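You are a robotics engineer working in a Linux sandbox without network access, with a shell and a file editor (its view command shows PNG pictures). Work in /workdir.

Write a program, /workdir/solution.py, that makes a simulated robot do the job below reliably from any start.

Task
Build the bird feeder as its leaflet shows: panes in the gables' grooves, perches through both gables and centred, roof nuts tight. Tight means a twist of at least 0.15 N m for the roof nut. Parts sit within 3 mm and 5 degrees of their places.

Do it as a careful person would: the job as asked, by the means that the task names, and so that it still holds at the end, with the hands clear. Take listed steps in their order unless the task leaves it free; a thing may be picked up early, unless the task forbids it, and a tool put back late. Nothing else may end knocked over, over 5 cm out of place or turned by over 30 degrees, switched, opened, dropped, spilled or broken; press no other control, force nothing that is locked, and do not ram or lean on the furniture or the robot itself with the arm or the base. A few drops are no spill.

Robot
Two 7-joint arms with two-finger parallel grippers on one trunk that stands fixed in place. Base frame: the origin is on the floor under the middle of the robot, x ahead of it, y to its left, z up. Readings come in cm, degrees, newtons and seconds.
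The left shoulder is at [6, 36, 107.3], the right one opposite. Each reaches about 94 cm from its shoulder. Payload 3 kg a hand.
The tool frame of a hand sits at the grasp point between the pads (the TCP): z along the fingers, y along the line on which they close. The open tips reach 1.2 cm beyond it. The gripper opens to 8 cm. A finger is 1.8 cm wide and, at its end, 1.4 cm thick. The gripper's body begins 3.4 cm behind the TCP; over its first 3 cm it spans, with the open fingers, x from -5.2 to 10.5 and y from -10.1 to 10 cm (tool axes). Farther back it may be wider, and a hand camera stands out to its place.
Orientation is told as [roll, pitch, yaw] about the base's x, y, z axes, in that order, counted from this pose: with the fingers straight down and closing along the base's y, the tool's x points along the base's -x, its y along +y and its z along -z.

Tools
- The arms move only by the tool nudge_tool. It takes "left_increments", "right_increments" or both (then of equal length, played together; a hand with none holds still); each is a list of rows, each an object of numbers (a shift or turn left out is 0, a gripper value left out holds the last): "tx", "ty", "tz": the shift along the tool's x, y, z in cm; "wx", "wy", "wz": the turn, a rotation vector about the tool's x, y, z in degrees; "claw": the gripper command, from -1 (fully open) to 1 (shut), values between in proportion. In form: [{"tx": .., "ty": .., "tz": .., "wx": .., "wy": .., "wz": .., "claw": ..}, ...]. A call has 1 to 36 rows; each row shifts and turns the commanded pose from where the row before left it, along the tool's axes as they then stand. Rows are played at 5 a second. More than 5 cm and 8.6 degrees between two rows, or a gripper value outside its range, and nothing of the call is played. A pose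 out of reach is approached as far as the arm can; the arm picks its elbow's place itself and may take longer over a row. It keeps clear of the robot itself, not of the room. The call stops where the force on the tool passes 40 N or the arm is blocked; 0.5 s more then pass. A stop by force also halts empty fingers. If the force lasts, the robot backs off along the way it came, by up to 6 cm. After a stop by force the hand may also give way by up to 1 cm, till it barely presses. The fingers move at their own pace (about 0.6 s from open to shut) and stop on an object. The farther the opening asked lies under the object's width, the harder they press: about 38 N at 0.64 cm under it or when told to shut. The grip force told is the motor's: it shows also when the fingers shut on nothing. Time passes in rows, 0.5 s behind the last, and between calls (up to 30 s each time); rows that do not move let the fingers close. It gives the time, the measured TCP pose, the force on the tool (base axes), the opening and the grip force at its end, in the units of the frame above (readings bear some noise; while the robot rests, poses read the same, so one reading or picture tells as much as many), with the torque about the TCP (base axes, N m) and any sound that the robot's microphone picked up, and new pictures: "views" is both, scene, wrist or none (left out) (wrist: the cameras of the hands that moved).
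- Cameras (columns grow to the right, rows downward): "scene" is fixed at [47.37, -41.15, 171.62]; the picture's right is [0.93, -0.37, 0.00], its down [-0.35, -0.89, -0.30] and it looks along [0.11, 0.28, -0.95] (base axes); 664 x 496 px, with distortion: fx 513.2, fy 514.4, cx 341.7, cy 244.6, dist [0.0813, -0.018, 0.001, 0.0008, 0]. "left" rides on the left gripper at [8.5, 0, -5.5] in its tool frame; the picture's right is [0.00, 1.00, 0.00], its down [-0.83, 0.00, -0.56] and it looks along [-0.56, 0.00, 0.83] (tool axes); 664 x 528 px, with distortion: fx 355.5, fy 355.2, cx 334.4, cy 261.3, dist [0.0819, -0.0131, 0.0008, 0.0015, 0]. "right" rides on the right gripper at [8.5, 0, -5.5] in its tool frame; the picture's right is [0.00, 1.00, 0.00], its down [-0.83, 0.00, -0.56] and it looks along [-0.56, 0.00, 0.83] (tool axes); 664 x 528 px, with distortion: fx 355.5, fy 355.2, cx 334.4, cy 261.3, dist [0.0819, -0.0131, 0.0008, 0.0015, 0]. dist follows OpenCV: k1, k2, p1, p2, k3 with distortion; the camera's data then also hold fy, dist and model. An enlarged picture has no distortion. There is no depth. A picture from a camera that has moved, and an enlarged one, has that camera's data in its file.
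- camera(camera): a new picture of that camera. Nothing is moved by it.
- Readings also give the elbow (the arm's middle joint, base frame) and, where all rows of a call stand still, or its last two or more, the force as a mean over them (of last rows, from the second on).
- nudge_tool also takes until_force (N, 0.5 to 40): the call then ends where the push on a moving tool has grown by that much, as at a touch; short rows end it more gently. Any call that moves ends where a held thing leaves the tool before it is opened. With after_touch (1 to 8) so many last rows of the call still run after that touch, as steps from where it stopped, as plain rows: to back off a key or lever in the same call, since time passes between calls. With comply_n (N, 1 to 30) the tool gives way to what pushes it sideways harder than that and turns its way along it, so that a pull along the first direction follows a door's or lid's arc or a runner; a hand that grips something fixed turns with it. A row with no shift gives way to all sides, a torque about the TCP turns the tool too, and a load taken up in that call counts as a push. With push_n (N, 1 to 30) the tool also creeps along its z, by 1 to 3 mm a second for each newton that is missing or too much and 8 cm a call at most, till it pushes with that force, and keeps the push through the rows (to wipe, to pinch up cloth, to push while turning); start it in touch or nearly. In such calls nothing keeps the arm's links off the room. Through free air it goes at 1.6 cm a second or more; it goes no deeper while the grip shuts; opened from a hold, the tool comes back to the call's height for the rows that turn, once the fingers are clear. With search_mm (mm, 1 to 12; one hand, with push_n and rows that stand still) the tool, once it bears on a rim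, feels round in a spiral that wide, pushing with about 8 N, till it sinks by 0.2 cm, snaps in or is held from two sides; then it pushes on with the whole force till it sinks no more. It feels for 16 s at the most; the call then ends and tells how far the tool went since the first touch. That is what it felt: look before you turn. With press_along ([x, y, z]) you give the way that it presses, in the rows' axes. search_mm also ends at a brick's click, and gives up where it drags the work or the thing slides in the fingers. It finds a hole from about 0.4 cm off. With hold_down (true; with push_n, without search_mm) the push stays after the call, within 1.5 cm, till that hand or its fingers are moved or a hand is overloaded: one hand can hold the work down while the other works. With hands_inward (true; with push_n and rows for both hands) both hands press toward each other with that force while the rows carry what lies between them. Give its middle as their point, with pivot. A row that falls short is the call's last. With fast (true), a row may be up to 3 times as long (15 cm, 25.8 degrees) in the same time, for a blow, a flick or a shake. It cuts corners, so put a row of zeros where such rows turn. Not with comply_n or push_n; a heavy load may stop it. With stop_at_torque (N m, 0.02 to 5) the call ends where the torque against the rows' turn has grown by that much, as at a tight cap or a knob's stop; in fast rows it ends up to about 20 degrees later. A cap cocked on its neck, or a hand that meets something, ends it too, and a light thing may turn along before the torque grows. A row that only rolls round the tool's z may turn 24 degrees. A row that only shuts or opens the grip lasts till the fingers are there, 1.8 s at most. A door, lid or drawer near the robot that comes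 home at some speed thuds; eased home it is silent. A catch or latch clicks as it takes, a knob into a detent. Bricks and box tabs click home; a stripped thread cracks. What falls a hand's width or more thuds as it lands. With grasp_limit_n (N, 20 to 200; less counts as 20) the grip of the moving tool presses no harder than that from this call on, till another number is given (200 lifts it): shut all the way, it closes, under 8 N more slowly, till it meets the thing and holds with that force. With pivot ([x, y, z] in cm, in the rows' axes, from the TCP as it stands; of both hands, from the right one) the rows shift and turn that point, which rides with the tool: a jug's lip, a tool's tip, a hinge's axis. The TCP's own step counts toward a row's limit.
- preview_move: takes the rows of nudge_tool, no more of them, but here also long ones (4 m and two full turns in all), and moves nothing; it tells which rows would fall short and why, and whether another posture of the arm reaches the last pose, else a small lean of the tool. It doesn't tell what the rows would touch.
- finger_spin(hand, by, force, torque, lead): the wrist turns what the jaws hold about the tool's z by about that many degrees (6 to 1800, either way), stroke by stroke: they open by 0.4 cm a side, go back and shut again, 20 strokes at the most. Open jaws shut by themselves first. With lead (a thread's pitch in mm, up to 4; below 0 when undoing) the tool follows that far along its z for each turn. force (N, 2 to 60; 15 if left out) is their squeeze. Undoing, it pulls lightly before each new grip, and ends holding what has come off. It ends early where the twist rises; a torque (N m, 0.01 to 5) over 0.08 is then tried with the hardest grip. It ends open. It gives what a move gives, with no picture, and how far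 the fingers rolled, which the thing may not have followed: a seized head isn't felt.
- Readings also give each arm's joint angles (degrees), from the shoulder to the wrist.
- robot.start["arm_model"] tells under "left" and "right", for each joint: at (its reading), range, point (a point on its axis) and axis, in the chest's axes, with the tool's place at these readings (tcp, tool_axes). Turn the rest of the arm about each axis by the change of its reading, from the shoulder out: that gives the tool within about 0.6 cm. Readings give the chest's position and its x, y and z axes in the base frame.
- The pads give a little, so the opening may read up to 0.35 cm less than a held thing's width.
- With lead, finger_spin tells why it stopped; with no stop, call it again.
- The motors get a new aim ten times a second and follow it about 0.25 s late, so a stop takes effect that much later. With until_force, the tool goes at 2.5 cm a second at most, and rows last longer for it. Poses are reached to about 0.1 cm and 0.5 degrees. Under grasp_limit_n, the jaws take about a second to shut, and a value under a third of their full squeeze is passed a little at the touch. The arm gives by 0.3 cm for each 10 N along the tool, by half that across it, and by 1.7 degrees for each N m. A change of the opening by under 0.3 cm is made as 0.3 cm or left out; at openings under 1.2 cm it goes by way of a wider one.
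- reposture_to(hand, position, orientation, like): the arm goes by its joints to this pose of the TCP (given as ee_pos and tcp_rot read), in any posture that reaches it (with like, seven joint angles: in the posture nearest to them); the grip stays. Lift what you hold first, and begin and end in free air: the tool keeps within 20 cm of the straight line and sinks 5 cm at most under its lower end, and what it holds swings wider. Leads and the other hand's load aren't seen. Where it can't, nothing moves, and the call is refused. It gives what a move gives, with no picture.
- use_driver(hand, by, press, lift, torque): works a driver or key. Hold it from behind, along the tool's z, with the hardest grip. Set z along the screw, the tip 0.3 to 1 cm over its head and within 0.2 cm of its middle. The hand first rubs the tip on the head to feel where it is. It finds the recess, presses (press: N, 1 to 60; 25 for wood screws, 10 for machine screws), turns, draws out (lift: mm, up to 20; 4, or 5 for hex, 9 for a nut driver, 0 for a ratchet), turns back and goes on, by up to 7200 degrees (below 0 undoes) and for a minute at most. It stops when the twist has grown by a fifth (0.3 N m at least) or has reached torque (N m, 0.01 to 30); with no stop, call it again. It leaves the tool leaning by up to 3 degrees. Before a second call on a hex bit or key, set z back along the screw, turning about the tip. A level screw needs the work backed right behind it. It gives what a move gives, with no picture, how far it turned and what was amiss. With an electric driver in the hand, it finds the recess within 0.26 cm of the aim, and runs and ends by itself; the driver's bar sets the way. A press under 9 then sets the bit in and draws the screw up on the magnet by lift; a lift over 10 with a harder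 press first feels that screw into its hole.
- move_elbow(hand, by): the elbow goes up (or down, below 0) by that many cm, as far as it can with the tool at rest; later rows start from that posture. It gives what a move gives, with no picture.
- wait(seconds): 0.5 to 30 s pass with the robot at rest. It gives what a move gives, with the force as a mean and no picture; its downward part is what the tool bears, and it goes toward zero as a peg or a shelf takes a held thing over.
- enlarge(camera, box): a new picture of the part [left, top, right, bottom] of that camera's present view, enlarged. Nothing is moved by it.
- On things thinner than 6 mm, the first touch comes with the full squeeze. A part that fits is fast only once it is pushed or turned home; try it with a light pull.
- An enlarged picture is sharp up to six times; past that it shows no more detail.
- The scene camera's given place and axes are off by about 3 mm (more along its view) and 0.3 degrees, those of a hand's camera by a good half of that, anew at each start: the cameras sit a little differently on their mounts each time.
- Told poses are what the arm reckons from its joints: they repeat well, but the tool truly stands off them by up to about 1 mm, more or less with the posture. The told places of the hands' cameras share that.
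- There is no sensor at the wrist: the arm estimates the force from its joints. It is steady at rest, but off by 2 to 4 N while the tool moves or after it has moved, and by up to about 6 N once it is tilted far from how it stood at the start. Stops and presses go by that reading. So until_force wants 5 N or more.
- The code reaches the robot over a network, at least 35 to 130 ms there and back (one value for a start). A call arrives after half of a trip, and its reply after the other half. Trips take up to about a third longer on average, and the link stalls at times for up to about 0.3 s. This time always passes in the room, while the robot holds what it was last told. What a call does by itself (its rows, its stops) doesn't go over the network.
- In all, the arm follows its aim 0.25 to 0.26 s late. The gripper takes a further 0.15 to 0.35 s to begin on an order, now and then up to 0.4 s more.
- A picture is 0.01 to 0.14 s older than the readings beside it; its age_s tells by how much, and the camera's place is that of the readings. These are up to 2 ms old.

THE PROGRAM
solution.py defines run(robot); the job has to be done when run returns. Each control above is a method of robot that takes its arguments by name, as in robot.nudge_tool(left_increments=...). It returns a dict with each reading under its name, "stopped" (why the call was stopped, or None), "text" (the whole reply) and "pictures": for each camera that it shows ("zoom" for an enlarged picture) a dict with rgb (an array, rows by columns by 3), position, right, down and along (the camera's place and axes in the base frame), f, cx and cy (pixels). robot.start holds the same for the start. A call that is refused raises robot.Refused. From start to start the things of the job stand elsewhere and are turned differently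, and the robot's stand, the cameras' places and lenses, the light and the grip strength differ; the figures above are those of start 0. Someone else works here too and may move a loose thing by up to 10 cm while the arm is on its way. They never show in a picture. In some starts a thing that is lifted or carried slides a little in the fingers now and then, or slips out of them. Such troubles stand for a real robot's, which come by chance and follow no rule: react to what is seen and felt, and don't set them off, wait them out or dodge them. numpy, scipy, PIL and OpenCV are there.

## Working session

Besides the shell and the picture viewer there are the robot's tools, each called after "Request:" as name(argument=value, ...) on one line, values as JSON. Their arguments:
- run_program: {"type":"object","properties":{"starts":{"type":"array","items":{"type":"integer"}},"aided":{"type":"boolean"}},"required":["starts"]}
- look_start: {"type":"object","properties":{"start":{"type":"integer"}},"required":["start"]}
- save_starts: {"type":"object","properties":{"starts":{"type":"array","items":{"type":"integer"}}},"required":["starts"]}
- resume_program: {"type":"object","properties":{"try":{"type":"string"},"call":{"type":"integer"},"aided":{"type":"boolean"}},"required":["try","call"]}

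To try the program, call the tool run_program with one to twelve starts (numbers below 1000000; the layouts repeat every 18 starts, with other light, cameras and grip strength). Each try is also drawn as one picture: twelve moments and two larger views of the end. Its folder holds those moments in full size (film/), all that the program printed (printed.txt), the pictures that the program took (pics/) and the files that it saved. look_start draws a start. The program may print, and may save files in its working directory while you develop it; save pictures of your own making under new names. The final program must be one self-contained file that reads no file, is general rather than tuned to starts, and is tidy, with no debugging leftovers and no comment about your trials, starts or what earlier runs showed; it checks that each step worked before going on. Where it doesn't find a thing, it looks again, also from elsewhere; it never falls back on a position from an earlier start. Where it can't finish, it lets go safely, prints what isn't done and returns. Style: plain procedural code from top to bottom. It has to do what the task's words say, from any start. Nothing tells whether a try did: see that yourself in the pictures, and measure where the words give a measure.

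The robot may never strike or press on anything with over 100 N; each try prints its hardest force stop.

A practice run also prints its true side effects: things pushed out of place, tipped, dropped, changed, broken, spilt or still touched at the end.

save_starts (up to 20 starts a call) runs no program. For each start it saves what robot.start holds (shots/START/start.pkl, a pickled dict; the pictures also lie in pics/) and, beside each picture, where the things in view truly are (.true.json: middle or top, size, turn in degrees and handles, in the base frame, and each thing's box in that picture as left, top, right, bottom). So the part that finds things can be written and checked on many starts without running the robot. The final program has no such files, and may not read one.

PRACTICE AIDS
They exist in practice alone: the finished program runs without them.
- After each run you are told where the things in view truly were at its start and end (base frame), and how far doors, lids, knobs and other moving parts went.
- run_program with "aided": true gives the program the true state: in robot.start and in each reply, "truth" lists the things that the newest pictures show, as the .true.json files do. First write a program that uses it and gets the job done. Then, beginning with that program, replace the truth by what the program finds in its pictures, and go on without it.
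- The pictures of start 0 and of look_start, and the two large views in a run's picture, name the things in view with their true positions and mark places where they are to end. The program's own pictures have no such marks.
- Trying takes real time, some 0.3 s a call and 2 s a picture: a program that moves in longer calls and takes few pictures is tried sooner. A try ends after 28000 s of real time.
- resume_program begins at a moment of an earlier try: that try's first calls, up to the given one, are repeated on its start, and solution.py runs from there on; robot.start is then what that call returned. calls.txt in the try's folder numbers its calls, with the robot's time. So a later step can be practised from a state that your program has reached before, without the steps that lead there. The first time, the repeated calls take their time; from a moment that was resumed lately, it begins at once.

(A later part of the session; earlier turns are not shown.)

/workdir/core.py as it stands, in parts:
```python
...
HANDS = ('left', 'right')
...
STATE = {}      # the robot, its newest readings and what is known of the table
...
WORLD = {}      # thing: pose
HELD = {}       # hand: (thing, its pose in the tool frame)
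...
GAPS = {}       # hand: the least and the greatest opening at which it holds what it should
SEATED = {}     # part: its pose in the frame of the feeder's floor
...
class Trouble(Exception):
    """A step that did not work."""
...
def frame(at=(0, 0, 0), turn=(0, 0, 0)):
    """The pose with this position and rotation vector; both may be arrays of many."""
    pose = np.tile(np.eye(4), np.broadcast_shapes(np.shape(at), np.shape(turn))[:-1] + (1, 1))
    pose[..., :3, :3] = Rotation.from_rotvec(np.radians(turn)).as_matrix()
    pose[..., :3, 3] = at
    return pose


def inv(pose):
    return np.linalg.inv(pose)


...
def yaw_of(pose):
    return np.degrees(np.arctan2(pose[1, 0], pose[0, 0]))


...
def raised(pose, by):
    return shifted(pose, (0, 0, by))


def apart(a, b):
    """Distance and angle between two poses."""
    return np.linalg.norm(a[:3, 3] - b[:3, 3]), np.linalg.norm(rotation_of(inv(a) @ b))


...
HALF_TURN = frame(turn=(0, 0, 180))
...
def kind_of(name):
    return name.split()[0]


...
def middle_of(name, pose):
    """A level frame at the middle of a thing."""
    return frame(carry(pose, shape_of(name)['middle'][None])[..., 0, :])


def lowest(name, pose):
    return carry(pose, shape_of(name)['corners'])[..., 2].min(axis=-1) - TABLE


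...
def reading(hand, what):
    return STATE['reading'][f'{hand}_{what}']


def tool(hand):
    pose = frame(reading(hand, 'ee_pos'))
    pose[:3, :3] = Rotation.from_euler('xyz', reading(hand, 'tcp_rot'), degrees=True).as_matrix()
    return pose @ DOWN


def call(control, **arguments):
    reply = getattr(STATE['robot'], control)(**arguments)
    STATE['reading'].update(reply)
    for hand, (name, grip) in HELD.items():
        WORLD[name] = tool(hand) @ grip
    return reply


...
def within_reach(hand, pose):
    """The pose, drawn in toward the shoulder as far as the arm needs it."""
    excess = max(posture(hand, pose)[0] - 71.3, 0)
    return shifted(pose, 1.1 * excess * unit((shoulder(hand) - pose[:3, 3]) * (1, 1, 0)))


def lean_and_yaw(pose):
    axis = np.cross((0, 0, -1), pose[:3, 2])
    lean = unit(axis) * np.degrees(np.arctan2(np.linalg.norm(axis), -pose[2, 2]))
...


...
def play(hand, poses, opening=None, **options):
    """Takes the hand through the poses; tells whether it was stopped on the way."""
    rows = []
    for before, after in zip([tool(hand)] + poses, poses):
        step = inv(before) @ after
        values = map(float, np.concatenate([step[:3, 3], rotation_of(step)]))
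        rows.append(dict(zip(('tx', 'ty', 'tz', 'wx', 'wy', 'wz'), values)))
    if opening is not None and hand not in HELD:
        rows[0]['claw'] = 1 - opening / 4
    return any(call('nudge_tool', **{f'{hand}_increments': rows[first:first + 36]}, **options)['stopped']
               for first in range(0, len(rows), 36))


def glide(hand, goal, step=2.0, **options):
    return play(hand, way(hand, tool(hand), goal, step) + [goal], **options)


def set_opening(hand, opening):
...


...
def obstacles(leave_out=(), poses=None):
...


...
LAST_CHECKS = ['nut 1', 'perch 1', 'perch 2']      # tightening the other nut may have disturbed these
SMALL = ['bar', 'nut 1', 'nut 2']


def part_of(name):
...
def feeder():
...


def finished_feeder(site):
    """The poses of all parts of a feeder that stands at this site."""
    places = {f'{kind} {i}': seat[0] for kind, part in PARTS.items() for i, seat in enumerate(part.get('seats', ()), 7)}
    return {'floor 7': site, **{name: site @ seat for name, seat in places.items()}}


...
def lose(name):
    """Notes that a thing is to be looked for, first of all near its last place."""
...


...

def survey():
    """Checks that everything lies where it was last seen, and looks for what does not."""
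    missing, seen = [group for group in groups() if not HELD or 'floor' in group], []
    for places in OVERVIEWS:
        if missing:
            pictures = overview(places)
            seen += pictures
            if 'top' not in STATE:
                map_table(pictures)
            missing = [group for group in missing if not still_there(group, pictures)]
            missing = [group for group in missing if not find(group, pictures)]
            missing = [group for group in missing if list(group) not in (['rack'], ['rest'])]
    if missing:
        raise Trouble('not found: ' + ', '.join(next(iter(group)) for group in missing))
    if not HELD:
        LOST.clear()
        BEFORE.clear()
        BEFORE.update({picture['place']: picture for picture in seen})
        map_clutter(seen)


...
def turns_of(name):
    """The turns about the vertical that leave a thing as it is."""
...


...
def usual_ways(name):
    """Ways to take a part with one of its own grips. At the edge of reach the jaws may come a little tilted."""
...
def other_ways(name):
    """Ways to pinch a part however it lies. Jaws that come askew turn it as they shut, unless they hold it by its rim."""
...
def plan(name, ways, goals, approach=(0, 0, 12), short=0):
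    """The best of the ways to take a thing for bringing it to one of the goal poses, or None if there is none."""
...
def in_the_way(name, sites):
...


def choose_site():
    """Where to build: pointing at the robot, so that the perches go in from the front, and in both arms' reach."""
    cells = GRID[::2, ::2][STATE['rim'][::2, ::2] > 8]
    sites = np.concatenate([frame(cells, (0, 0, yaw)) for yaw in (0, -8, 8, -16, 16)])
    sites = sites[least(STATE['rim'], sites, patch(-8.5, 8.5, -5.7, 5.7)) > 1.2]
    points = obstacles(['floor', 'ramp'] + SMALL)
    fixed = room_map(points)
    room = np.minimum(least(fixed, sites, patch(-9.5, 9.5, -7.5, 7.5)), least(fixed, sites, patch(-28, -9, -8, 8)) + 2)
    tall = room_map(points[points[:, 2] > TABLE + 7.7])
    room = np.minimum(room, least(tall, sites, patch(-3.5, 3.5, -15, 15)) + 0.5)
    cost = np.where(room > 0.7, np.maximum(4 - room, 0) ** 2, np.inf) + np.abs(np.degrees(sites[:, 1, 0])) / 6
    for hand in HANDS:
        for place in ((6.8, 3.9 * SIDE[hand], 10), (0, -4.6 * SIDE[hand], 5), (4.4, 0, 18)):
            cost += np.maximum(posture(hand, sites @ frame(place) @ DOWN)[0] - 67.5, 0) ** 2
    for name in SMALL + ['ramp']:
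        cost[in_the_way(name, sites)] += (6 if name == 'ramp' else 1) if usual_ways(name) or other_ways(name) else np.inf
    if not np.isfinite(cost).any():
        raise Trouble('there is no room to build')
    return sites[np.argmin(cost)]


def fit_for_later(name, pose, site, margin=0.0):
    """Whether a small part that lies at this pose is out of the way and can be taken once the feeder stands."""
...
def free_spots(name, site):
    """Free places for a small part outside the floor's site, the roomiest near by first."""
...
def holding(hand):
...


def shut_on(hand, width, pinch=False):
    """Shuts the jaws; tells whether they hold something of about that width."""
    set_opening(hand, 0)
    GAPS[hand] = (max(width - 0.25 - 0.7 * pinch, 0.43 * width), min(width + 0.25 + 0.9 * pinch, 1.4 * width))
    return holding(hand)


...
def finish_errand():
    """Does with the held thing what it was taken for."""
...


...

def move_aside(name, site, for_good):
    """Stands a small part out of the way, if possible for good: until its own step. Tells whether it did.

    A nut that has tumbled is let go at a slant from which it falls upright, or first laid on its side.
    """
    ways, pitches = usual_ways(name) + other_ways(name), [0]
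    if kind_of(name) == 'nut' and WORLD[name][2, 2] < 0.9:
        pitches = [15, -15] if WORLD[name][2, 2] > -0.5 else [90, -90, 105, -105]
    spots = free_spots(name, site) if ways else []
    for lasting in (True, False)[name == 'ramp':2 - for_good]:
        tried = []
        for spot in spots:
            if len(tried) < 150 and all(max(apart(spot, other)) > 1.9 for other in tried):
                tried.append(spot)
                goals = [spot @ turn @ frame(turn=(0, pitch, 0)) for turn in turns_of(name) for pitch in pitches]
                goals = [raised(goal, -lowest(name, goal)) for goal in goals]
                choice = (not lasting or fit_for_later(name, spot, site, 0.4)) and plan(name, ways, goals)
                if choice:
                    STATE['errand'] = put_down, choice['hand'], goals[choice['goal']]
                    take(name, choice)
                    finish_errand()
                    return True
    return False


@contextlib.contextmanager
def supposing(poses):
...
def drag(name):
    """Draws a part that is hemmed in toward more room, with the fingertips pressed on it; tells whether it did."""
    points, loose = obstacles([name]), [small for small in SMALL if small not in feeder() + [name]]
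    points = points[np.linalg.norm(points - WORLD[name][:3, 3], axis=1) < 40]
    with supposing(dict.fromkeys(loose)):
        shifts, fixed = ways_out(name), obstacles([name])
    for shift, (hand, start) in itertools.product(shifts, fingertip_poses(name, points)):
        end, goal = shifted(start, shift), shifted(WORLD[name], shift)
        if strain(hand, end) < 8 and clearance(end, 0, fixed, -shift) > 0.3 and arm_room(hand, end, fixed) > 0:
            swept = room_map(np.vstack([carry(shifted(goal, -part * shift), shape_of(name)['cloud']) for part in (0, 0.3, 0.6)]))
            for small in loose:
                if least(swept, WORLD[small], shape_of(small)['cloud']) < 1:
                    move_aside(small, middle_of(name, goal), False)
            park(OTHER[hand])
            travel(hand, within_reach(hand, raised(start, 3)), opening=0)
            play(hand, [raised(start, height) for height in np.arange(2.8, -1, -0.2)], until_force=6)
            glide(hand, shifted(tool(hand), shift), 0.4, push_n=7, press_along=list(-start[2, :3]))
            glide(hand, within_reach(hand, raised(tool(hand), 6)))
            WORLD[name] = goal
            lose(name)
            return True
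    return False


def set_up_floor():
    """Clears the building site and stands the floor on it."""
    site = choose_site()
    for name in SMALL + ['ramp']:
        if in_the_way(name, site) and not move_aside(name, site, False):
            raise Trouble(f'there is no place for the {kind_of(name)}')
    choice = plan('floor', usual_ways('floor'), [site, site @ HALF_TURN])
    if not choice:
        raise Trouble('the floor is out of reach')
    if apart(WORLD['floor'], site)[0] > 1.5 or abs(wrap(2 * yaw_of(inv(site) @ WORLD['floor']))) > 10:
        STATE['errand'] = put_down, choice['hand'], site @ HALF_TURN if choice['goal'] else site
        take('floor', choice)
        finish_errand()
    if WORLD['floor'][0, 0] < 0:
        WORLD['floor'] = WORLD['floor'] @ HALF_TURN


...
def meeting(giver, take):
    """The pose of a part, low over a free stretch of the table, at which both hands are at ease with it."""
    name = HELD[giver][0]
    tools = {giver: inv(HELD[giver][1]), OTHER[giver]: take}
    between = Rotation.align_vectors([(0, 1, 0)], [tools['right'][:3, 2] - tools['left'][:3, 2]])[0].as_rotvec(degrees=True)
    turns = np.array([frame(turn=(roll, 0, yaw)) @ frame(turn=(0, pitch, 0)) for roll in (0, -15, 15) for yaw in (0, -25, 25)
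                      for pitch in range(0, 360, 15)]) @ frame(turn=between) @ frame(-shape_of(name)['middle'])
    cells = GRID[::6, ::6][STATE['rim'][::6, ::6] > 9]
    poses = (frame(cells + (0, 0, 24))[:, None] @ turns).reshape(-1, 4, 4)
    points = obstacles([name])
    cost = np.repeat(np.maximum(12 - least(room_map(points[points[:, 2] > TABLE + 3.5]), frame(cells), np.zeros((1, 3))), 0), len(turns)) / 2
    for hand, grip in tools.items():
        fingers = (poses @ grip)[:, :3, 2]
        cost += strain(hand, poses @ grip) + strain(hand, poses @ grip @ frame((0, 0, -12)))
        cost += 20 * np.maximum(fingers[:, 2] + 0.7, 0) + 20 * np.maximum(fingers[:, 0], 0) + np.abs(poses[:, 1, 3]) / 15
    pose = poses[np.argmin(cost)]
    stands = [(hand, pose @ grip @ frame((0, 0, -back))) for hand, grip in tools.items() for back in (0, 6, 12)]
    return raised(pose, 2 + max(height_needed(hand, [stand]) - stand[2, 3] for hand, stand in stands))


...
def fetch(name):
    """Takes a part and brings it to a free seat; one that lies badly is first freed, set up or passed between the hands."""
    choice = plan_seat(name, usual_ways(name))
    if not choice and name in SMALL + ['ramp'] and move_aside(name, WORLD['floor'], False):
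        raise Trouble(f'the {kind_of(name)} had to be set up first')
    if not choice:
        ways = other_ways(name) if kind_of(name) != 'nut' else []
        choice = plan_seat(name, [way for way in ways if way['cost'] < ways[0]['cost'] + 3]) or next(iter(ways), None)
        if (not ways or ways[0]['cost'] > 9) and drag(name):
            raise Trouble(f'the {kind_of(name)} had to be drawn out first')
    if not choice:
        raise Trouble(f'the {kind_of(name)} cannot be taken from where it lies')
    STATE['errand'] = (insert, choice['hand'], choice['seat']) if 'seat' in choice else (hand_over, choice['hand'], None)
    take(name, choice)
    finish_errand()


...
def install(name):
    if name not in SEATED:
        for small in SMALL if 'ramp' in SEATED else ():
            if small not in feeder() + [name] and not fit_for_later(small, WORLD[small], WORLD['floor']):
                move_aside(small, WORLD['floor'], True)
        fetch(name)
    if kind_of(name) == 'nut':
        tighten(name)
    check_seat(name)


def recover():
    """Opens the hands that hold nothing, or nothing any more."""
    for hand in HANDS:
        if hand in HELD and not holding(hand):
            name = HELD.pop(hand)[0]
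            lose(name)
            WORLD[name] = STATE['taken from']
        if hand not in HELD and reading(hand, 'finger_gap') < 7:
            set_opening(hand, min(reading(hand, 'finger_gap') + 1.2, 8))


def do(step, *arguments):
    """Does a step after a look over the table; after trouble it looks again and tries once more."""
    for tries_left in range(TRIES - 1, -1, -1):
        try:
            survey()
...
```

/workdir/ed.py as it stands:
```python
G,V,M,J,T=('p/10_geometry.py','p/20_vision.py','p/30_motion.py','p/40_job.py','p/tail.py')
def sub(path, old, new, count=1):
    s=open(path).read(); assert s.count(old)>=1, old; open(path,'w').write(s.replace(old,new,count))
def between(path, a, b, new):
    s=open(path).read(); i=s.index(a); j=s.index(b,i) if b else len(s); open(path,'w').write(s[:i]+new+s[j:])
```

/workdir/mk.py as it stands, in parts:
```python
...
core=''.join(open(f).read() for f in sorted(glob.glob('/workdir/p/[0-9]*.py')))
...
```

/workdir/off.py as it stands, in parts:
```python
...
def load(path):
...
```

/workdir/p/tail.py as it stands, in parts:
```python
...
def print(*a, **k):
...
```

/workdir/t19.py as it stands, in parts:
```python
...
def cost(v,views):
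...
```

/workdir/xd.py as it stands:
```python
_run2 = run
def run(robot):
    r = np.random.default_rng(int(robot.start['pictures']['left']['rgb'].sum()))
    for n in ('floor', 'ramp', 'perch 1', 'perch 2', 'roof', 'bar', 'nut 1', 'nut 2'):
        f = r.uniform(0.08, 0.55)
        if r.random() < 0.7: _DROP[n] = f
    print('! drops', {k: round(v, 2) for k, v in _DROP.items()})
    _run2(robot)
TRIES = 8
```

```bash
cd /workdir && cat > e1.py <<'E'
from ed import *
between(M,"    return any(call('nudge_tool'","def glide(",'''    for first in range(0, len(rows), 36):
        stopped = call('nudge_tool', **{f'{hand}_increments': rows[first:first + 36]}, **options)['stopped']
        if stopped and 'left the tool' in stopped:
            GAPS[hand] = (0, 0)
        if stopped:
            return True
    return False


''')
sub(J,"SMALL = ['bar', 'nut 1', 'nut 2']\n","SMALL = ['bar', 'nut 1', 'nut 2']\nFOR_GOOD, UPRIGHT, AS_IT_LIES = range(3)            # how well a part is put aside\n")
sub(J,"def finished_feeder(site):",'''def loose(but=None):
    """The small parts that are known to lie about."""
    return [name for name in SMALL if name in WORLD and name not in feeder() + [but]]


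def finished_feeder(site):''')
sub(J,'''def survey():
    """Checks that everything lies where it was last seen, and looks for what does not."""''','''def survey(needed):
    """Checks that everything lies where it was last seen, and looks for what does not.

    A small part that stays hidden is no hindrance until it is needed.
    """''')
sub(J,'''    if missing:
        raise Trouble('not found: ' + ', '.join(next(iter(group)) for group in missing))
''','''    for name in (next(iter(group)) for group in missing):
        if name in needed or name not in SMALL:
            raise Trouble(f'the {kind_of(name)} is not to be found')
        WORLD.pop(name, None)
''')
sub(J,"            survey()\n","            survey(arguments)\n")
sub(J,"    for name in SMALL + ['ramp']:\n        cost[in_the_way","    for name in loose() + ['ramp']:\n        cost[in_the_way")
between(J,"def move_aside(","@contextlib",'''def move_aside(name, site, at_least):
    """Puts a small part out of the way, if possible upright and where it can stay; tells whether it did.

    A nut that has tumbled is let go at a slant from which it falls upright, or first laid on its side.
    """
    ways, pitches, pose = usual_ways(name) + other_ways(name), [0], WORLD[name]
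    if kind_of(name) == 'nut' and pose[2, 2] < 0.9:
        pitches = [15, -15] if pose[2, 2] > -0.5 else [90, -90, 105, -105]
    standing = frame(turn=np.outer(pitches, (0, 1, 0)))
    lying = [frame(turn=(0, 0, -yaw_of(pose))) @ inv(middle_of(name, pose)) @ pose]
    spots = free_spots(name, site) if ways else []
    for level in range(UPRIGHT if name == 'ramp' else FOR_GOOD, at_least + 1):
        tried = []
        for spot in spots:
            if len(tried) < 150 and all(max(apart(spot, other)) > 1.9 for other in tried):
                tried.append(spot)
                goals = [spot @ turn @ attitude for turn in turns_of(name)
                         for attitude in (lying if level == AS_IT_LIES else standing)]
                goals = [raised(goal, -lowest(name, goal)) for goal in goals]
                choice = (level > FOR_GOOD or fit_for_later(name, spot, site, 0.4)) and plan(name, ways, goals)
                if choice:
                    STATE['errand'] = put_down, choice['hand'], goals[choice['goal']]
                    take(name, choice)
                    finish_errand()
                    return True
    return False


''')
sub(J,'''    points, loose = obstacles([name]), [small for small in SMALL if small not in feeder() + [name]]
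''','''    points = obstacles([name])
''')
sub(J,"dict.fromkeys(loose))","dict.fromkeys(loose(name)))")
sub(J,"for small in loose:","for small in loose(name):")
sub(J,"move_aside(small, middle_of(name, goal), False)","move_aside(small, middle_of(name, goal), AS_IT_LIES)")
between(J,"def set_up_floor():","    if WORLD['floor'][0, 0] < 0:",'''def clear_away(name, site):
    if not move_aside(name, site, AS_IT_LIES):
        raise Trouble(f'the {kind_of(name)} ' + ('had to be drawn out first' if drag(name) else 'cannot be cleared away'))


def on_top(name):
    """Whether a part has come to lie on the floor of the feeder or on what stands there."""
    return lowest(name, WORLD[name]) > 1 and in_the_way(name, WORLD['floor'])


def set_up_floor():
    """Clears the building site and stands the floor on it."""
    site = choose_site()
    for name in loose() + ['ramp']:
        if in_the_way(name, site) or on_top(name):
            clear_away(name, site)
    goals = [site, site @ HALF_TURN]
    choice = plan('floor', usual_ways('floor'), goals)
    if not choice:
        raise Trouble('the floor is out of reach')
    if not any(np.all(np.less(apart(WORLD['floor'], goal), (1.5, 5))) for goal in goals):
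        STATE['errand'] = put_down, choice['hand'], goals[choice['goal']]
        take('floor', choice)
        finish_errand()
''')
sub(J,'''    if not choice and name in SMALL + ['ramp'] and move_aside(name, WORLD['floor'], False):
''','''    at_least = AS_IT_LIES if kind_of(name) == 'nut' else UPRIGHT
    if not choice and name in SMALL + ['ramp'] and move_aside(name, WORLD['floor'], at_least):
''')
sub(J,'''        for small in SMALL if 'ramp' in SEATED else ():
            if small not in feeder() + [name] and not fit_for_later(small, WORLD[small], WORLD['floor']):
                move_aside(small, WORLD['floor'], True)
''','''        for small in loose(name):
            if on_top(small):
                clear_away(small, WORLD['floor'])
            elif 'ramp' in SEATED and not fit_for_later(small, WORLD[small], WORLD['floor']):
                move_aside(small, WORLD['floor'], FOR_GOOD)
''')
between(J,"def recover():","def do(",'''def recover():
    """Opens the hands that hold nothing; one that has lost its part also backs away from it."""
    for hand in HANDS:
        slipped = hand in HELD and not holding(hand)
        if slipped:
            name = HELD.pop(hand)[0]
            lose(name)
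            WORLD[name] = STATE['taken from']
        if hand not in HELD and reading(hand, 'finger_gap') < 7:
            set_opening(hand, min(reading(hand, 'finger_gap') + 1.2, 8))
        if slipped:
            glide(hand, within_reach(hand, tool(hand) @ frame((0, 0, -7))))


''')
sub(T,"        set_opening(hand, 0)\n        return True","        set_opening(hand, 0); GAPS[hand] = (0, 0)\n        return True")
E
python e1.py; python mk.py >/dev/null; ls runs/039_start90/*.pkl runs/039_start93/state*; cat > t23.py <<'E'
from off import *
import core,time,glob
d=load(glob.glob('runs/039_start90/state_slip*.pkl')[0])
pics,g,W,c,S=pickle.load(open('runs/039_start90/find30_bar.pkl','rb'))
WORLD.clear();WORLD.update(W);STATE.update(S);HELD.clear()
print(WORLD['bar'])
w=other_ways('bar');print(len(w))
for x in w[:8]: print(x['hand'],round(x['cost'],1),x['family'],x['take'][:3,3],lean_and_yaw(WORLD['bar']@x['take']))
site=choose_site();print(site[:3,3])
def take(n,c): print('take',c['hand'],c['family'],STATE['errand'][2])
core.take=take
t=time.time();print(move_aside('bar',site,AS_IT_LIES),time.time()-t)
E
python t23.py
```

```text
runs/039_start90/best002.pkl
runs/039_start90/best003.pkl
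runs/039_start90/best004.pkl
runs/039_start90/find30_bar.pkl
runs/039_start90/find4_bar.pkl
runs/039_start90/fit001.pkl
runs/039_start90/state_set_up_floor.pkl
runs/039_start90/state_site.pkl
runs/039_start90/state_slip18.pkl
runs/039_start93/state_calibrate_both.pkl
runs/039_start93/state_ramp.pkl
runs/039_start93/state_set_up_floor.pkl
runs/039_start93/state_site.pkl
runs/039_start93/state_slip26.pkl
[[-0.08 -0.    1.   56.6 ]
 [-1.    0.   -0.08 -8.45]
 [-0.   -1.   -0.   74.8 ]
 [ 0.    0.    0.    1.  ]]
30
right 3.0 (2, 0, 25) [ 3.  -0.6  0.4] (array([0., 0., 0.]), np.float64(85.50164648792428))
right 3.3 (2, 0, 27) [ 3.16 -0.58  0.4 ] (array([14.95, -1.18,  0.  ]), np.float64(85.50164648567352))
right 3.3 (2, 0, 26) [ 3.16 -0.58  0.4 ] (array([14.95, -1.18,  0.  ]), np.float64(-94.4983535143265))
right 3.3 (2, 0, 23) [ 2.84 -0.58  0.4 ] (array([-14.95,   1.18,   0.  ]), np.float64(85.50164649017505))
left 3.4 (2, 0, 24) [-3.  -0.6  0.4] (array([0., 0., 0.]), np.float64(-94.49835351207572))
left 3.7 (2, 0, 22) [-3.16 -0.58  0.4 ] (array([-14.95,   1.18,   0.  ]), np.float64(-94.49835350982497))
left 3.9 (2, 0, 26) [ 3.16 -0.58  0.4 ] (array([14.95, -1.18,  0.  ]), np.float64(-94.4983535143265))
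right 4.6 (2, 0, 28) [ 3.42 -0.73  0.4 ] (array([29.91, -2.35,  0.  ]), np.float64(-94.49835351665665))
[ 58. -12.  74.]
take right (0, 0, 10) [[ -0.    -0.     1.    80.01]
 [ -1.     0.    -0.   -13.  ]
 [ -0.    -1.    -0.    74.8 ]
 [  0.     0.     0.     1.  ]]
True 13.95618748664856
```

```bash
cd /workdir && python mk.py xd.py
```

```text
1925 lines
```

Request:
run_program(starts=[90,92,93,94])

```text
start 90: the program ran to its end; ended at 1340 s after 459 calls; force stops 0; side effects: bf perch0 on the floor; picture: runs/040_start90/film.png
truly, at the start (base frame, cm): feeder floor middle [70.9, -15.2, 82.3], turned -81.0 degrees; gable middle [71.0, 6.6, 80.6], turned -10.0 degrees; seed fence middle [52.5, 9.7, 76.2], turned -100.0 degrees; window pane middle [61.1, 8.2, 78.1], turned -100.0 degrees; perch middle [54.4, -39.7, 75.6], turned -90.0 degrees; gable middle [76.9, 5.6, 80.6], turned -10.0 degrees; seed fence middle [56.7, 9.0, 76.2], turned -100.0 degrees; window pane middle [65.6, 7.5, 78.1], turned -100.0 degrees; perch middle [58.6, -39.7, 75.6], turned -90.0 degrees; seed ramp middle [64.4, -38.2, 75.0], turned -80.0 degrees; roof middle [76.4, -40.2, 76.6], turned -91.0 degrees; hanger bar middle [60.9, -18.6, 76.0], turned -85.0 degrees; roof nut middle [51.1, -21.2, 74.9], turned 27.0 degrees; roof nut middle [56.5, -25.8, 74.9], turned 74.0 degrees; board rack middle [64.7, 7.6, 75.5], turned -100.0 degrees; dowel rest middle [56.5, -39.7, 74.8], turned -90.0 degrees
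truly, at the end (base frame, cm): feeder floor middle [58.0, -11.9, 82.3], turned 1.0 degrees; gable middle [64.8, -11.8, 80.8], turned 1.0 degrees; seed fence middle [58.1, -16.5, 76.4], turned 1.0 degrees; window pane middle [58.0, -9.2, 81.9], turned 1.0 degrees; perch middle [26.5, -24.5, 0.5], turned -169.0 degrees; gable middle [51.2, -12.0, 80.8], turned -179.0 degrees; seed fence middle [57.9, -7.4, 76.4], turned 1.0 degrees; window pane middle [58.0, -14.4, 81.9], turned 1.0 degrees; perch middle [58.6, -39.7, 75.6], turned -90.0 degrees; seed ramp middle [58.0, -11.9, 77.0], turned -180.0 degrees; roof middle [76.4, -40.2, 76.6], turned -91.0 degrees; hanger bar middle [75.1, -27.1, 76.0], turned -180.0 degrees; roof nut middle [65.1, -26.0, 74.9], turned -78.0 degrees; roof nut middle [56.5, -25.8, 74.9], turned 74.0 degrees; apricot jam jar middle [58.5, -58.0, 77.3], turned -86.0 degrees; strawberry jam jar middle [58.5, -66.7, 77.3], turned -96.0 degrees
 92.92]
[380s c118]   ! off goal right [ 56.54 -11.97  93.42] [0. 0. 0.] 0.0 by [25.95 80.89] joints [  7.  16.  -8. 120.   3.  44.  78.] pred [48. 25. 25.]
the right hand was stopped on its way; trying again
[419s c131] FIND ramp [ 64.38 -38.16] -> (array([ 64.38, -38.1 ]), -80)
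[533s c168]   ! None ['heard: thud'] ([54.45, -22.27, 88.62], 3.3, 'nut 2')
[534s c169] ! DROP nut 2 row 6 of 24 at [54.47, -22.29, 88.62]
[535s c170]   ! off goal right [ 65.  -26.   77.9] [ 0. -0.  0.] 0.0 by [15.48 41.4 ] joints [  3.  10.  13. 137.  -4.  33. -23.] pred [52. 10. 10.]
the right hand was stopped on its way; trying again
[577s c185] FIND nut 2 [ 51.12 -21.08] -> (array([ 51.38, -21.28]), 104)
[1032s c365]   ! None ['heard: thud'] ([42.94, -18.31, 92.24], 1.98, 'perch 1')
[1033s c366]   ! None ['heard: thud, thud']
[1033s c366] ! DROP perch 1 row 12 of 32 at [42.94, -18.31, 92.24]
[1034s c367]   ! off goal right [31.54 -5.41 78.57] [-14.  -0.  -0.] 1.0 by [21.98 46.03] joints [ 31.  -7.  -4. 151. -11.  40.  80.] pred [36. 51. 68.]
the right hand was stopped on its way; trying again
[1049s c375] FIND perch 1 [ 54.39 -39.61] -> None
[1064s c378] FIND perch 1 [ 54.39 -39.61] -> None
[1080s c384] FIND perch 1 [ 54.39 -39.61] -> None
the perch is not to be found; trying again
[1090s c388] FIND perch 1 [ 54.39 -39.61] -> None
[1103s c391] FIND perch 1 [ 54.39 -39.61] -> None
[1117s c396] FIND perch 1 [ 54.39 -39.61] -> None
the perch is not to be found; trying again
[1128s c400] FIND perch 1 [ 54.39 -39.61] -> None
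[1144s c403] FIND perch 1 [ 54.39 -39.61] -> None
[1158s c408] FIND perch 1 [ 54.39 -39.61] -> None
the perch is not to be found; trying again
[1170s c412] FIND perch 1 [ 54.39 -39.61] -> None
[1186s c415] FIND perch 1 [ 54.39 -39.61] -> None
[1202s c421] FIND perch 1 [ 54.39 -39.61] -> None
the perch is not to be found; trying again
[1212s c425] FIND perch 1 [ 54.39 -39.61] -> None
[1230s c428] FIND perch 1 [ 54.39 -39.61] -> None
[1244s c433] FIND perch 1 [ 54.39 -39.61] -> None
the perch is not to be found; trying again
[1255s c437] FIND perch 1 [ 54.39 -39.61] -> None
[1272s c440] FIND perch 1 [ 54.39 -39.61] -> None
[1287s c445] FIND perch 1 [ 54.39 -39.61] -> None
the perch is not to be found; trying again
[1297s c449] FIND perch 1 [ 54.39 -39.61] -> None
[1314s c452] FIND perch 1 [ 54.39 -39.61] -> None
[1328s c457] FIND perch 1 [ 54.39 -39.61] -> None
Not done: perch 1, perch 2, roof, bar, nut 1, nut 2, nut 1, perch 1, perch 2
cpu 405 end [1340s c459]

start 92: the program ran to its end; ended at 2351 s after 1000 calls; force stops 0; side effects: none; picture: runs/040_start92/film.png
truly, at the start (base frame, cm): feeder floor middle [73.6, -9.1, 82.3], turned -98.0 degrees; gable middle [74.3, 10.6, 80.6], turned -14.0 degrees; seed fence middle [56.1, 15.1, 76.2], turned -104.0 degrees; window pane middle [64.6, 13.0, 78.1], turned -104.0 degrees; perch middle [52.8, -33.7, 75.6], turned -78.0 degrees; gable middle [80.1, 9.1, 80.6], turned -14.0 degrees; seed fence middle [60.2, 14.1, 76.2], turned -104.0 degrees; window pane middle [69.0, 11.9, 78.1], turned -104.0 degrees; perch middle [56.9, -32.8, 75.6], turned -78.0 degrees; seed ramp middle [63.4, -29.8, 75.0], turned 94.0 degrees; roof middle [76.2, -35.4, 76.6], turned -86.0 degrees; hanger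 bar middle [56.4, -14.4, 76.0], turned -20.0 degrees; roof nut middle [58.2, -4.0, 74.9], turned 22.0 degrees; roof nut middle [50.5, -3.4, 74.9], turned 54.0 degrees; board rack middle [68.1, 12.1, 75.5], turned -104.0 degrees; dowel rest middle [54.8, -33.2, 74.8], turned -78.0 degrees
truly, at the end (base frame, cm): feeder floor middle [63.7, -7.8, 82.3], turned -35.0 degrees; gable middle [58.1, -3.9, 80.8], turned 145.0 degrees; seed fence middle [66.3, -4.0, 76.4], turned 145.0 degrees; window pane middle [65.2, -5.7, 81.9], turned 145.0 degrees; perch middle [67.4, -2.6, 77.7], turned 145.0 degrees; gable middle [69.3, -11.7, 80.8], turned -35.0 degrees; seed fence middle [61.1, -11.6, 76.4], turned -35.0 degrees; window pane middle [62.2, -9.9, 81.9], turned 145.0 degrees; perch middle [60.0, -13.1, 77.7], turned -35.0 degrees; seed ramp middle [63.8, -7.8, 77.0], turned -35.0 degrees; roof middle [63.7, -7.8, 86.1], turned -34.0 degrees; hanger bar middle [63.7, -7.8, 90.8], turned 145.0 degrees; roof nut middle [60.1, -5.3, 90.5], turned 128.0 degrees; roof nut middle [67.3, -10.3, 90.5], turned 12.0 degrees; apricot jam jar middle [58.5, -53.0, 77.3], turned -86.0 degrees; strawberry jam jar middle [58.5, -61.7, 77.3], turned -96.0 degrees
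ht [67.4 -9.  90.3] [ 0. -0.  0.] 90.0 by [ 4.84 37.8 ] joints [ 13.  32.  10.  94.  -6.  55. -27.] pred [ 58.  24. -66.]
the right hand was stopped on its way; trying again
[366s c119] FIND floor [73.75 -8.95] -> (array([67.62, -7.94]), -52)
[515s c171]   ! None ['heard: thud'] ([63.79, -26.76, 93.37], 4.53, 'ramp')
[516s c172] ! DROP ramp row 9 of 27 at [63.79, -26.74, 93.38]
[518s c173]   ! off goal right [64.51 -8.99 93.17] [ 0. -0.  0.] 180.0 by [17.76 68.54] joints [ -5.  17.  14. 119.  -6.  46. -98.] pred [  56.   25. -155.]
the right hand was stopped on its way; trying again
[561s c187] FIND ramp [ 63.42 -29.8 ] -> (array([ 63.38, -27.87]), -79)
[694s c232]   ! None ['heard: thud'] ([50.55, -3.36, 93.21], 3.32, 'nut 1')
[695s c233] ! DROP nut 1 row 4 of 33 at [50.53, -3.34, 93.19]
[696s c234]   ! off goal right [ 77.  -21.   77.9] [ 0. -0.  0.] 60.0 by [35.3 22.4] joints [ 12.  13.  24. 126.  -8.  43. -41.] pred [ 64.  12. -48.]
the right hand was stopped on its way; trying again
[736s c249] FIND nut 1 [50.55 -3.36] -> (array([50.73, -3.18]), -25)
[1188s c429]   ! None ['heard: thud'] ([54.27, -40.8, 88.69], 2.01, 'perch 1')
[1189s c430] ! DROP perch 1 row 7 of 57 at [54.27, -40.82, 88.67]
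[1190s c431]   ! off goal right [36.87 -1.93 78.57] [-14.   0.   0.] 179.0 by [ 43.79 110.  ] joints [ 14.   8. -19. 140.   4.  32.  63.] pred [  42.   49. -115.]
the right hand was stopped on its way; trying again
[1226s c444] FIND perch 1 [ 52.85 -33.7 ] -> (array([ 53.59, -33.69]), -84)
[1369s c497]   ! None ['heard: thud'] ([45.86, -19.95, 87.06], 1.98, 'perch 2')
[1370s c498] ! DROP perch 2 row 9 of 26 at [45.89, -19.96, 87.06]
[1371s c499]   ! off goal right [ 36.69 -15.15  78.58] [14. -0.  0.] -1.0 by [13.4  38.89] joints [ 13.   2.   8. 152.  15.  24.  47.] pred [ 36.  41. -61.]
the right hand was stopped on its way; trying again
[1412s c513] FIND perch 2 [ 56.91 -32.77] -> (array([ 52.56, -29.65]), 122)
[1543s c557]   ! None ['heard: thud'] ([76.23, -35.34, 97.36], 2.98, 'roof')
[1544s c558] ! DROP roof row 5 of 28 at [76.23, -35.34, 97.32]
[1545s c559]   ! off goal right [63.17 -8.93 93.91] [-0. -0. -0.] -1.0 by [29.66 85.34] joints [  9.  33. -10.  87.   6.  61.  83.] pred [55. 25. 26.]
the right hand was stopped on its way; trying again
[1589s c572] FIND roof [ 76.23 -35.36] -> (array([ 76.25, -35.31]), -86)
[1965s c774]   tight .------.---D4 25.6
[2209s c929]   tight .------.--D11 25.6
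[2278s c978]   tight T-T-T-.--D16 25.6
cpu 517 end [2351s c1000]

start 93: the program ran to its end; ended at 1979 s after 849 calls; force stops 0; side effects: none; picture: runs/040_start93/film.png
truly, at the start (base frame, cm): feeder floor middle [69.8, -17.2, 82.3], turned -102.0 degrees; gable middle [71.5, 5.9, 80.6], turned 7.0 degrees; seed fence middle [53.0, 3.5, 76.2], turned -83.0 degrees; window pane middle [61.6, 4.6, 78.1], turned -83.0 degrees; perch middle [53.1, -37.1, 75.6], turned -97.0 degrees; gable middle [77.5, 6.6, 80.6], turned 7.0 degrees; seed fence middle [57.1, 4.0, 76.2], turned -83.0 degrees; window pane middle [66.2, 5.2, 78.1], turned -83.0 degrees; perch middle [57.3, -37.6, 75.6], turned -97.0 degrees; seed ramp middle [63.1, -35.4, 75.0], turned -85.0 degrees; roof middle [75.7, -39.5, 76.6], turned -94.0 degrees; hanger bar middle [55.4, -18.5, 76.0], turned -149.0 degrees; roof nut middle [82.1, -15.8, 74.9], turned 50.0 degrees; roof nut middle [57.1, -10.0, 74.9], turned -70.0 degrees; board rack middle [65.2, 5.1, 75.5], turned -83.0 degrees; dowel rest middle [55.2, -37.3, 74.8], turned -97.0 degrees
truly, at the end (base frame, cm): feeder floor middle [58.7, -12.8, 82.3], turned -35.0 degrees; gable middle [64.3, -16.7, 80.8], turned -35.0 degrees; window pane middle [60.3, -10.7, 81.9], turned -35.0 degrees; perch middle [62.6, -7.7, 77.7], turned -36.0 degrees; gable middle [53.2, -8.8, 80.8], turned 145.0 degrees; seed fence middle [56.1, -16.5, 76.4], turned -35.0 degrees; window pane middle [57.2, -14.9, 81.9], turned -35.0 degrees; perch middle [55.0, -18.1, 77.7], turned 145.0 degrees; seed ramp middle [58.7, -12.8, 77.0], turned 145.0 degrees; roof middle [58.7, -12.8, 86.1], turned -35.0 degrees; hanger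 bar middle [58.7, -12.8, 90.8], turned 145.0 degrees; roof nut middle [62.3, -15.3, 90.5], turned 57.0 degrees; roof nut middle [55.1, -10.2, 90.5], turned -101.0 degrees; apricot jam jar middle [58.5, -58.0, 77.3], turned -86.0 degrees; strawberry jam jar middle [58.5, -66.7, 77.3], turned -96.0 degrees; jam lid middle [55.0, -74.0, 74.7], turned -50.0 degrees
! drops {'perch 1': 0.15, 'perch 2': 0.41, 'roof': 0.46, 'nut 1': 0.46, 'nut 2': 0.54}
[93s c29]   ! None ['heard: thud'] ([63.66, -13.17, 93.23], 3.33, 'nut 2')
[94s c30] ! DROP nut 2 row 14 of 45 at [63.65, -13.18, 93.2]
[96s c31]   ! off goal right [ 80.  -21.   77.9] [ 0. -0.  0.] 20.0 by [ 23.72 111.5 ] joints [-12.  26.  36. 110. -20.  49. -97.] pred [67. 11. -9.]
the right hand was stopped on its way; trying again
[141s c47] FIND nut 2 [ 57.22 -10.01] -> (array([ 62.23, -12.29]), -44)
[770s c284]   ! None ['heard: thud'] ([54.1, -28.78, 92.19], 1.99, 'perch 1')
[771s c285] ! DROP perch 1 row 4 of 33 at [54.1, -28.77, 92.19]
[772s c286]   ! off goal right [31.8  -7.05 78.57] [-14.   0.   0.] 180.0 by [33.98 97.28] joints [  0.   3.   8. 140.  -1.  37. -74.] pred [  35.   49. -112.]
the right hand was stopped on its way; trying again
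[811s c300] FIND perch 1 [ 53.15 -37.03] -> (array([ 53.03, -37.09]), 84)
[956s c353]   ! None ['heard: thud'] ([46.77, -35.93, 87.11], 1.99, 'perch 2')
[957s c354] ! DROP perch 2 row 9 of 29 at [46.79, -35.96, 87.1]
[958s c355]   ! off goal right [ 31.68 -20.27  78.58] [14. -0.  0.] -1.0 by [23.39 52.62] joints [ -7.  -0.   6. 154.  13.  26. -63.] pred [ 31.  39. -78.]
the right hand was stopped on its way; trying again
[994s c368] FIND perch 2 [ 57.27 -37.52] -> (array([ 53.71, -31.49]), -98)
[1134s c416]   ! None ['heard: thud'] ([70.31, -31.58, 97.26], 2.97, 'roof')
[1134s c417] ! DROP roof row 11 of 30 at [70.31, -31.58, 97.26]
[1136s c418]   ! off goal right [ 58.19 -13.94  93.9 ] [-0.  0.  0.] -0.0 by [21.66 63.91] joints [  9.  22.  -6. 103.   3.  54.  67.] pred [48. 23. 23.]
the right hand was stopped on its way; trying again
[1172s c431] FIND roof [ 75.76 -39.48] -> (array([ 73.02, -35.04]), -78)
[1353s c495]   ! None ['heard: thud'] ([75.74, -15.24, 96.26], 3.33, 'nut 1')
[1354s c496] ! DROP nut 1 row 10 of 28 at [75.76, -15.29, 96.24]
[1355s c497]   ! off goal right [ 53.79 -13.72  93.67] [-0. -0. -0.] 55.0 by [22.17 28.4 ] joints [ 23.  39.  -9.  78.   6.  64. -13.] pred [ 45.  25. -30.]
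the right hand was stopped on its way; trying again
[1394s c511] FIND nut 1 [ 82.12 -15.76] -> (array([ 79.08, -15.63]), -102)
[1604s c639]   tight .----D7 25.7
[1852s c792]   tight .------.-D8 25.7
[1907s c826]   tight T-.---D17 25.7
cpu 373 end [1979s c849]

start 94: the program ran to its end; ended at 1252 s after 440 calls; force stops 0; side effects: none; picture: runs/040_start94/film.png
truly, at the start (base frame, cm): feeder floor middle [77.3, -13.2, 82.3], turned -140.0 degrees; gable middle [78.5, 7.2, 80.6], turned -4.0 degrees; seed fence middle [59.8, 8.4, 76.2], turned -94.0 degrees; window pane middle [68.5, 7.9, 78.1], turned -94.0 degrees; perch middle [57.6, -33.7, 75.6], turned -91.0 degrees; gable middle [84.5, 6.9, 80.6], turned -4.0 degrees; seed fence middle [64.0, 8.1, 76.2], turned -94.0 degrees; window pane middle [73.1, 7.6, 78.1], turned -94.0 degrees; perch middle [61.8, -33.9, 75.6], turned -91.0 degrees; seed ramp middle [67.7, -34.2, 75.0], turned -90.0 degrees; roof middle [80.9, -37.7, 76.6], turned -89.0 degrees; hanger bar middle [56.9, -13.4, 76.0], turned -88.0 degrees; roof nut middle [61.6, -7.7, 74.9], turned 1.0 degrees; roof nut middle [61.5, -14.9, 74.9], turned -47.0 degrees; dowel rest middle [59.7, -33.8, 74.8], turned -91.0 degrees; apricot jam jar middle [63.5, -58.0, 77.3], turned -86.0 degrees
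truly, at the end (base frame, cm): feeder floor middle [73.1, -12.3, 82.3], turned -24.0 degrees; gable middle [79.4, -15.1, 80.8], turned -24.0 degrees; seed fence middle [71.2, -16.6, 76.4], turned -24.0 degrees; window pane middle [74.2, -10.0, 81.9], turned -24.0 degrees; perch middle [57.6, -33.7, 75.6], turned -91.0 degrees; gable middle [66.9, -9.6, 80.8], turned 157.0 degrees; seed fence middle [74.9, -8.1, 76.4], turned -23.0 degrees; window pane middle [72.2, -14.7, 81.9], turned -24.0 degrees; perch middle [60.0, -3.1, 75.9], turned 178.0 degrees; seed ramp middle [73.1, -12.2, 77.0], turned -24.0 degrees; roof middle [80.9, -37.7, 76.6], turned -89.0 degrees; hanger bar middle [64.0, -47.9, 76.0], turned 50.0 degrees; roof nut middle [67.1, -23.9, 74.9], turned 168.0 degrees; roof nut middle [82.9, -22.8, 74.9], turned -173.0 degrees; apricot jam jar middle [63.5, -58.0, 77.3], turned -86.0 degrees; strawberry jam jar middle [63.5, -66.7, 77.3], turned -96.0 degrees
! drops {'floor': 0.47, 'nut 1': 0.25, 'nut 2': 0.18}
[89s c30] ! DROP nut 1 row 2 of 16 at [62.93, -11.68, 79.22]
[90s c31]   ! off goal right [ 67.  -24.   77.9] [ 0. -0.  0.] 0.0 by [13.04 41.3 ] joints [  3.  39.  20. 110. -22.  35.  -4.] pred [54. 11. 11.]
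the right hand was stopped on its way; trying again
[133s c46] FIND nut 1 [61.63 -7.75] -> (array([61.8 , -8.35]), -170)
[200s c70]   ! None ['heard: thud'] ([61.59, -15.19, 93.02], 3.31, 'nut 2')
[201s c71] ! DROP nut 2 row 4 of 51 at [61.57, -15.17, 92.99]
[202s c72]   ! off goal right [ 82.92 -22.87  77.83] [-13.  -7.  -0.] 120.0 by [ 27.29 165.85] joints [ -2.  19.  21. 118.  12.  45.  82.] pred [ 68.  12. -96.]
the right hand was stopped on its way; trying again
[246s c87] FIND nut 2 [ 61.52 -15.05] -> (array([ 61.62, -14.87]), 27)
[305s c109]   ! None ['heard: thud'] ([71.03, -13.44, 97.43], 1.77, 'floor')
[306s c110] ! DROP floor row 12 of 35 at [71.03, -13.44, 97.42]
[307s c111]   ! off goal right [ 67.4 -10.   90.3] [ 0. -0.  0.] 90.0 by [ 8.7 77.4] joints [ 8. 30. 14. 91. -8. 60. 11.] pred [ 58.  23. -67.]
the right hand was stopped on its way; trying again
[358s c126] FIND floor [ 77.32 -13.3 ] -> (array([71.64, -9.54]), 90)
[1020s c375]   ! shut 0.0 (0.65, 1.15)
the perch is not seen in its seat; trying again
[1050s c386] FIND floor [ 62.06 -10.53] -> (array([ 73.18, -12.45]), -24)
the perch is not seen in its seat; trying again
the perch is not seen in its seat; trying again
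the perch is not seen in its seat; trying again
the perch is not seen in its seat; trying again
the perch is not seen in its seat; trying again
the perch is not seen in its seat; trying again
Not done: perch 1, perch 2, roof, bar, nut 1, nut 2, nut 1, perch 1, perch 2
cpu 311 end [1252s c440]
```

```bash
cd /workdir; sed -n '/== perch 1/,/FIND floor/p' runs/040_start94/log.txt | cut -c1-220; grep -n "site\|put\|mount\|floor q" runs/040_start94/log.txt | head -20 | cut -c1-200
```

```text
[929s c341] == perch 1
[943s c345]   elbow right [ 31.   5. -32. 101.   2.  87.  -2.] [ -0.   4.   0. 101.  -0.  87.  -0.]
[943s c346] take perch 1 right cost 1.2 grip [8.3  0.   0.82] lean/yaw [-0. -0. -0.] 88.0 stretch/q7 [ 48.  -94.8]
[956s c349]   fit54 perch 1 q0.93 d[0.07 0.16 0.04] [ 0.02 -0.   -0.05] sway 0.01/0.01
[968s c356]   took perch 1 gap 0.78 36.5
[983s c363]   fit55 perch 1 q0.92 d[ 0.09 -0.02 -0.14] [0.02 0.33 0.04] | floor q0.82 d[-0.02  0.08  0.04] [ 0.2  -0.    0.12] sway 0.01/0.01 0.09/0.06 0.04/0.11
[1001s c368]   slid: left 0.10 F [-5.5, 2.2, 1.3] off [ 2.7  -0.09  0.09] q [ 18.  36.  20. 115. -34.  45.  62.] pred 51
[1020s c375]   ! shut 0.0 (0.65, 1.15)
[1033s c381]   fit56 floor q0.16 d[-0.99 -0.4  -0.04] [-0.04  0.02  4.14] sway 0.06/0.10 0.19/0.06
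[1033s c381]   fit57 perch 1 q0.18 d[-0.01  0.   -0.04] [ 0.   -0.09  0.02] | floor q0.13 d[-0.03  0.02  0.  ] [-0.   -0.   -0.82] sway 0.16/0.06 0.10/0.02
[1033s c381]   fit58 perch 1 q0.15 d[-0.04 -0.02 -0.06] [ 0.   -0.12  0.08] | floor q0.13 d[-0.01 -0.03  0.01] [ 0.    0.   -0.77] sway 0.16/0.05 0.12/0.03
[1033s c381]   fit59 perch 1 q0.18 d[-0.96  0.   -0.05] [ 0.    0.05 -0.09] | floor q0.12 d[-0.02  0.01  0.  ] [ 0.    0.   -0.87] sway 0.19/0.06 0.07/0.03
the perch is not seen in its seat; trying again
[1050s c385]   elbow right [-69.  13.  75. 101. -11.  88.   9.] [ -1.   4.   1. 101.  -0.  87.  -0.]
[1050s c386]   cand floor [(0.59, array([ 73., -13.])), (0.56, array([ 72., -12.])), (0.52, array([ 74., -12.])), (0.47, array([ 75., -13.]))]
[1050s c386] FIND floor [ 62.06 -10.53] -> (array([ 73.18, -12.45]), -24)
19:[5s c4] site [ 63. -10.  74.] [0. 0. 0.]
25:[67s c19]   put [ 64. -48.  74.] [ 0.  0. 45.]
39:[133s c46] site [ 63. -10.  74.] [0. 0. 0.]
45:[178s c60]   put [ 67. -24.  74.] [0. 0. 0.]
60:[246s c87] site [ 63. -10.  74.] [0. 0. 0.]
66:[285s c99]   put [ 83. -23.  74.] [  0.   0. -60.]
68:[289s c101]   fit15 floor q1.00 d[-0.03 -0.06  0.  ] [-0.02 -0.06 -0.14] sway 0.09/0.26
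80:[358s c126] site [ 63. -10.  74.] [0. 0. 0.]
82:[380s c128]   fit19 floor q1.00 d[ 0.03 -0.02  0.  ] [-0.   -0.05 -0.05] sway 0.09/0.22
84:[401s c137]   fit20 floor q0.99 d[-0.02 -0.01  0.  ] [-0.   -0.01  0.04] sway 0.08/0.04
85:[401s c137]   put [ 63. -10.  74.] [0. 0. 0.]
88:[436s c152]   fit21 floor q0.93 d[0.1  0.06 0.01] [-0.06  0.   -0.11] sway 0.23/0.33
89:[436s c152] mount left [0.06 0.02 0.22] [-0.02 -0.04  0.33]
90:[463s c161]   fit22 floor q0.92 d[ 0.   -0.16 -0.  ] [-0.2  -0.1  -0.16] sway 0.09/0.30
91:[463s c161] mount right [ 0.07  0.06 -0.04] [ 0.12 -0.22  0.17]
98:[518s c181]   fit24 ramp q0.94 d[-0.04  0.02 -0.13] [-0.06  0.26 -0.06] | floor q0.95 d[ 0.04 -0.07  0.05] [-0.09 -0.04  0.02] sway 0.04/0.02 0.12/0.09
100:[546s c190]   fit25 floor q0.96 d[-0.06  0.02 -0.02] [0.   0.02 0.23] sway 0.05/0.15 0.06/0.08
101:[546s c190]   fit26 ramp q0.91 d[ 0.03 -0.01  0.02] [ 0.07 -0.02 -0.01] | floor q0.96 d[-0.03 -0.05 -0.  ] [ 0.    0.   -0.02] sway 0.05/0.15 0.05/0.09
107:[588s c205]   fit28 fence 1 q1.00 d[ 0.01 -0.   -0.03] [ 0.01 -0.27  0.  ] | floor q0.98 d[0.03 0.13 0.01] [-0.05  0.04  0.  ] sway 0.01/0.03 0.15/0.08
109:[607s c214]   fit29 floor q0.95 d[-0.07 -0.07 -0.01] [-0.   -0.03 -0.05] sway 0.05/0.11 0.08/0.15
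```

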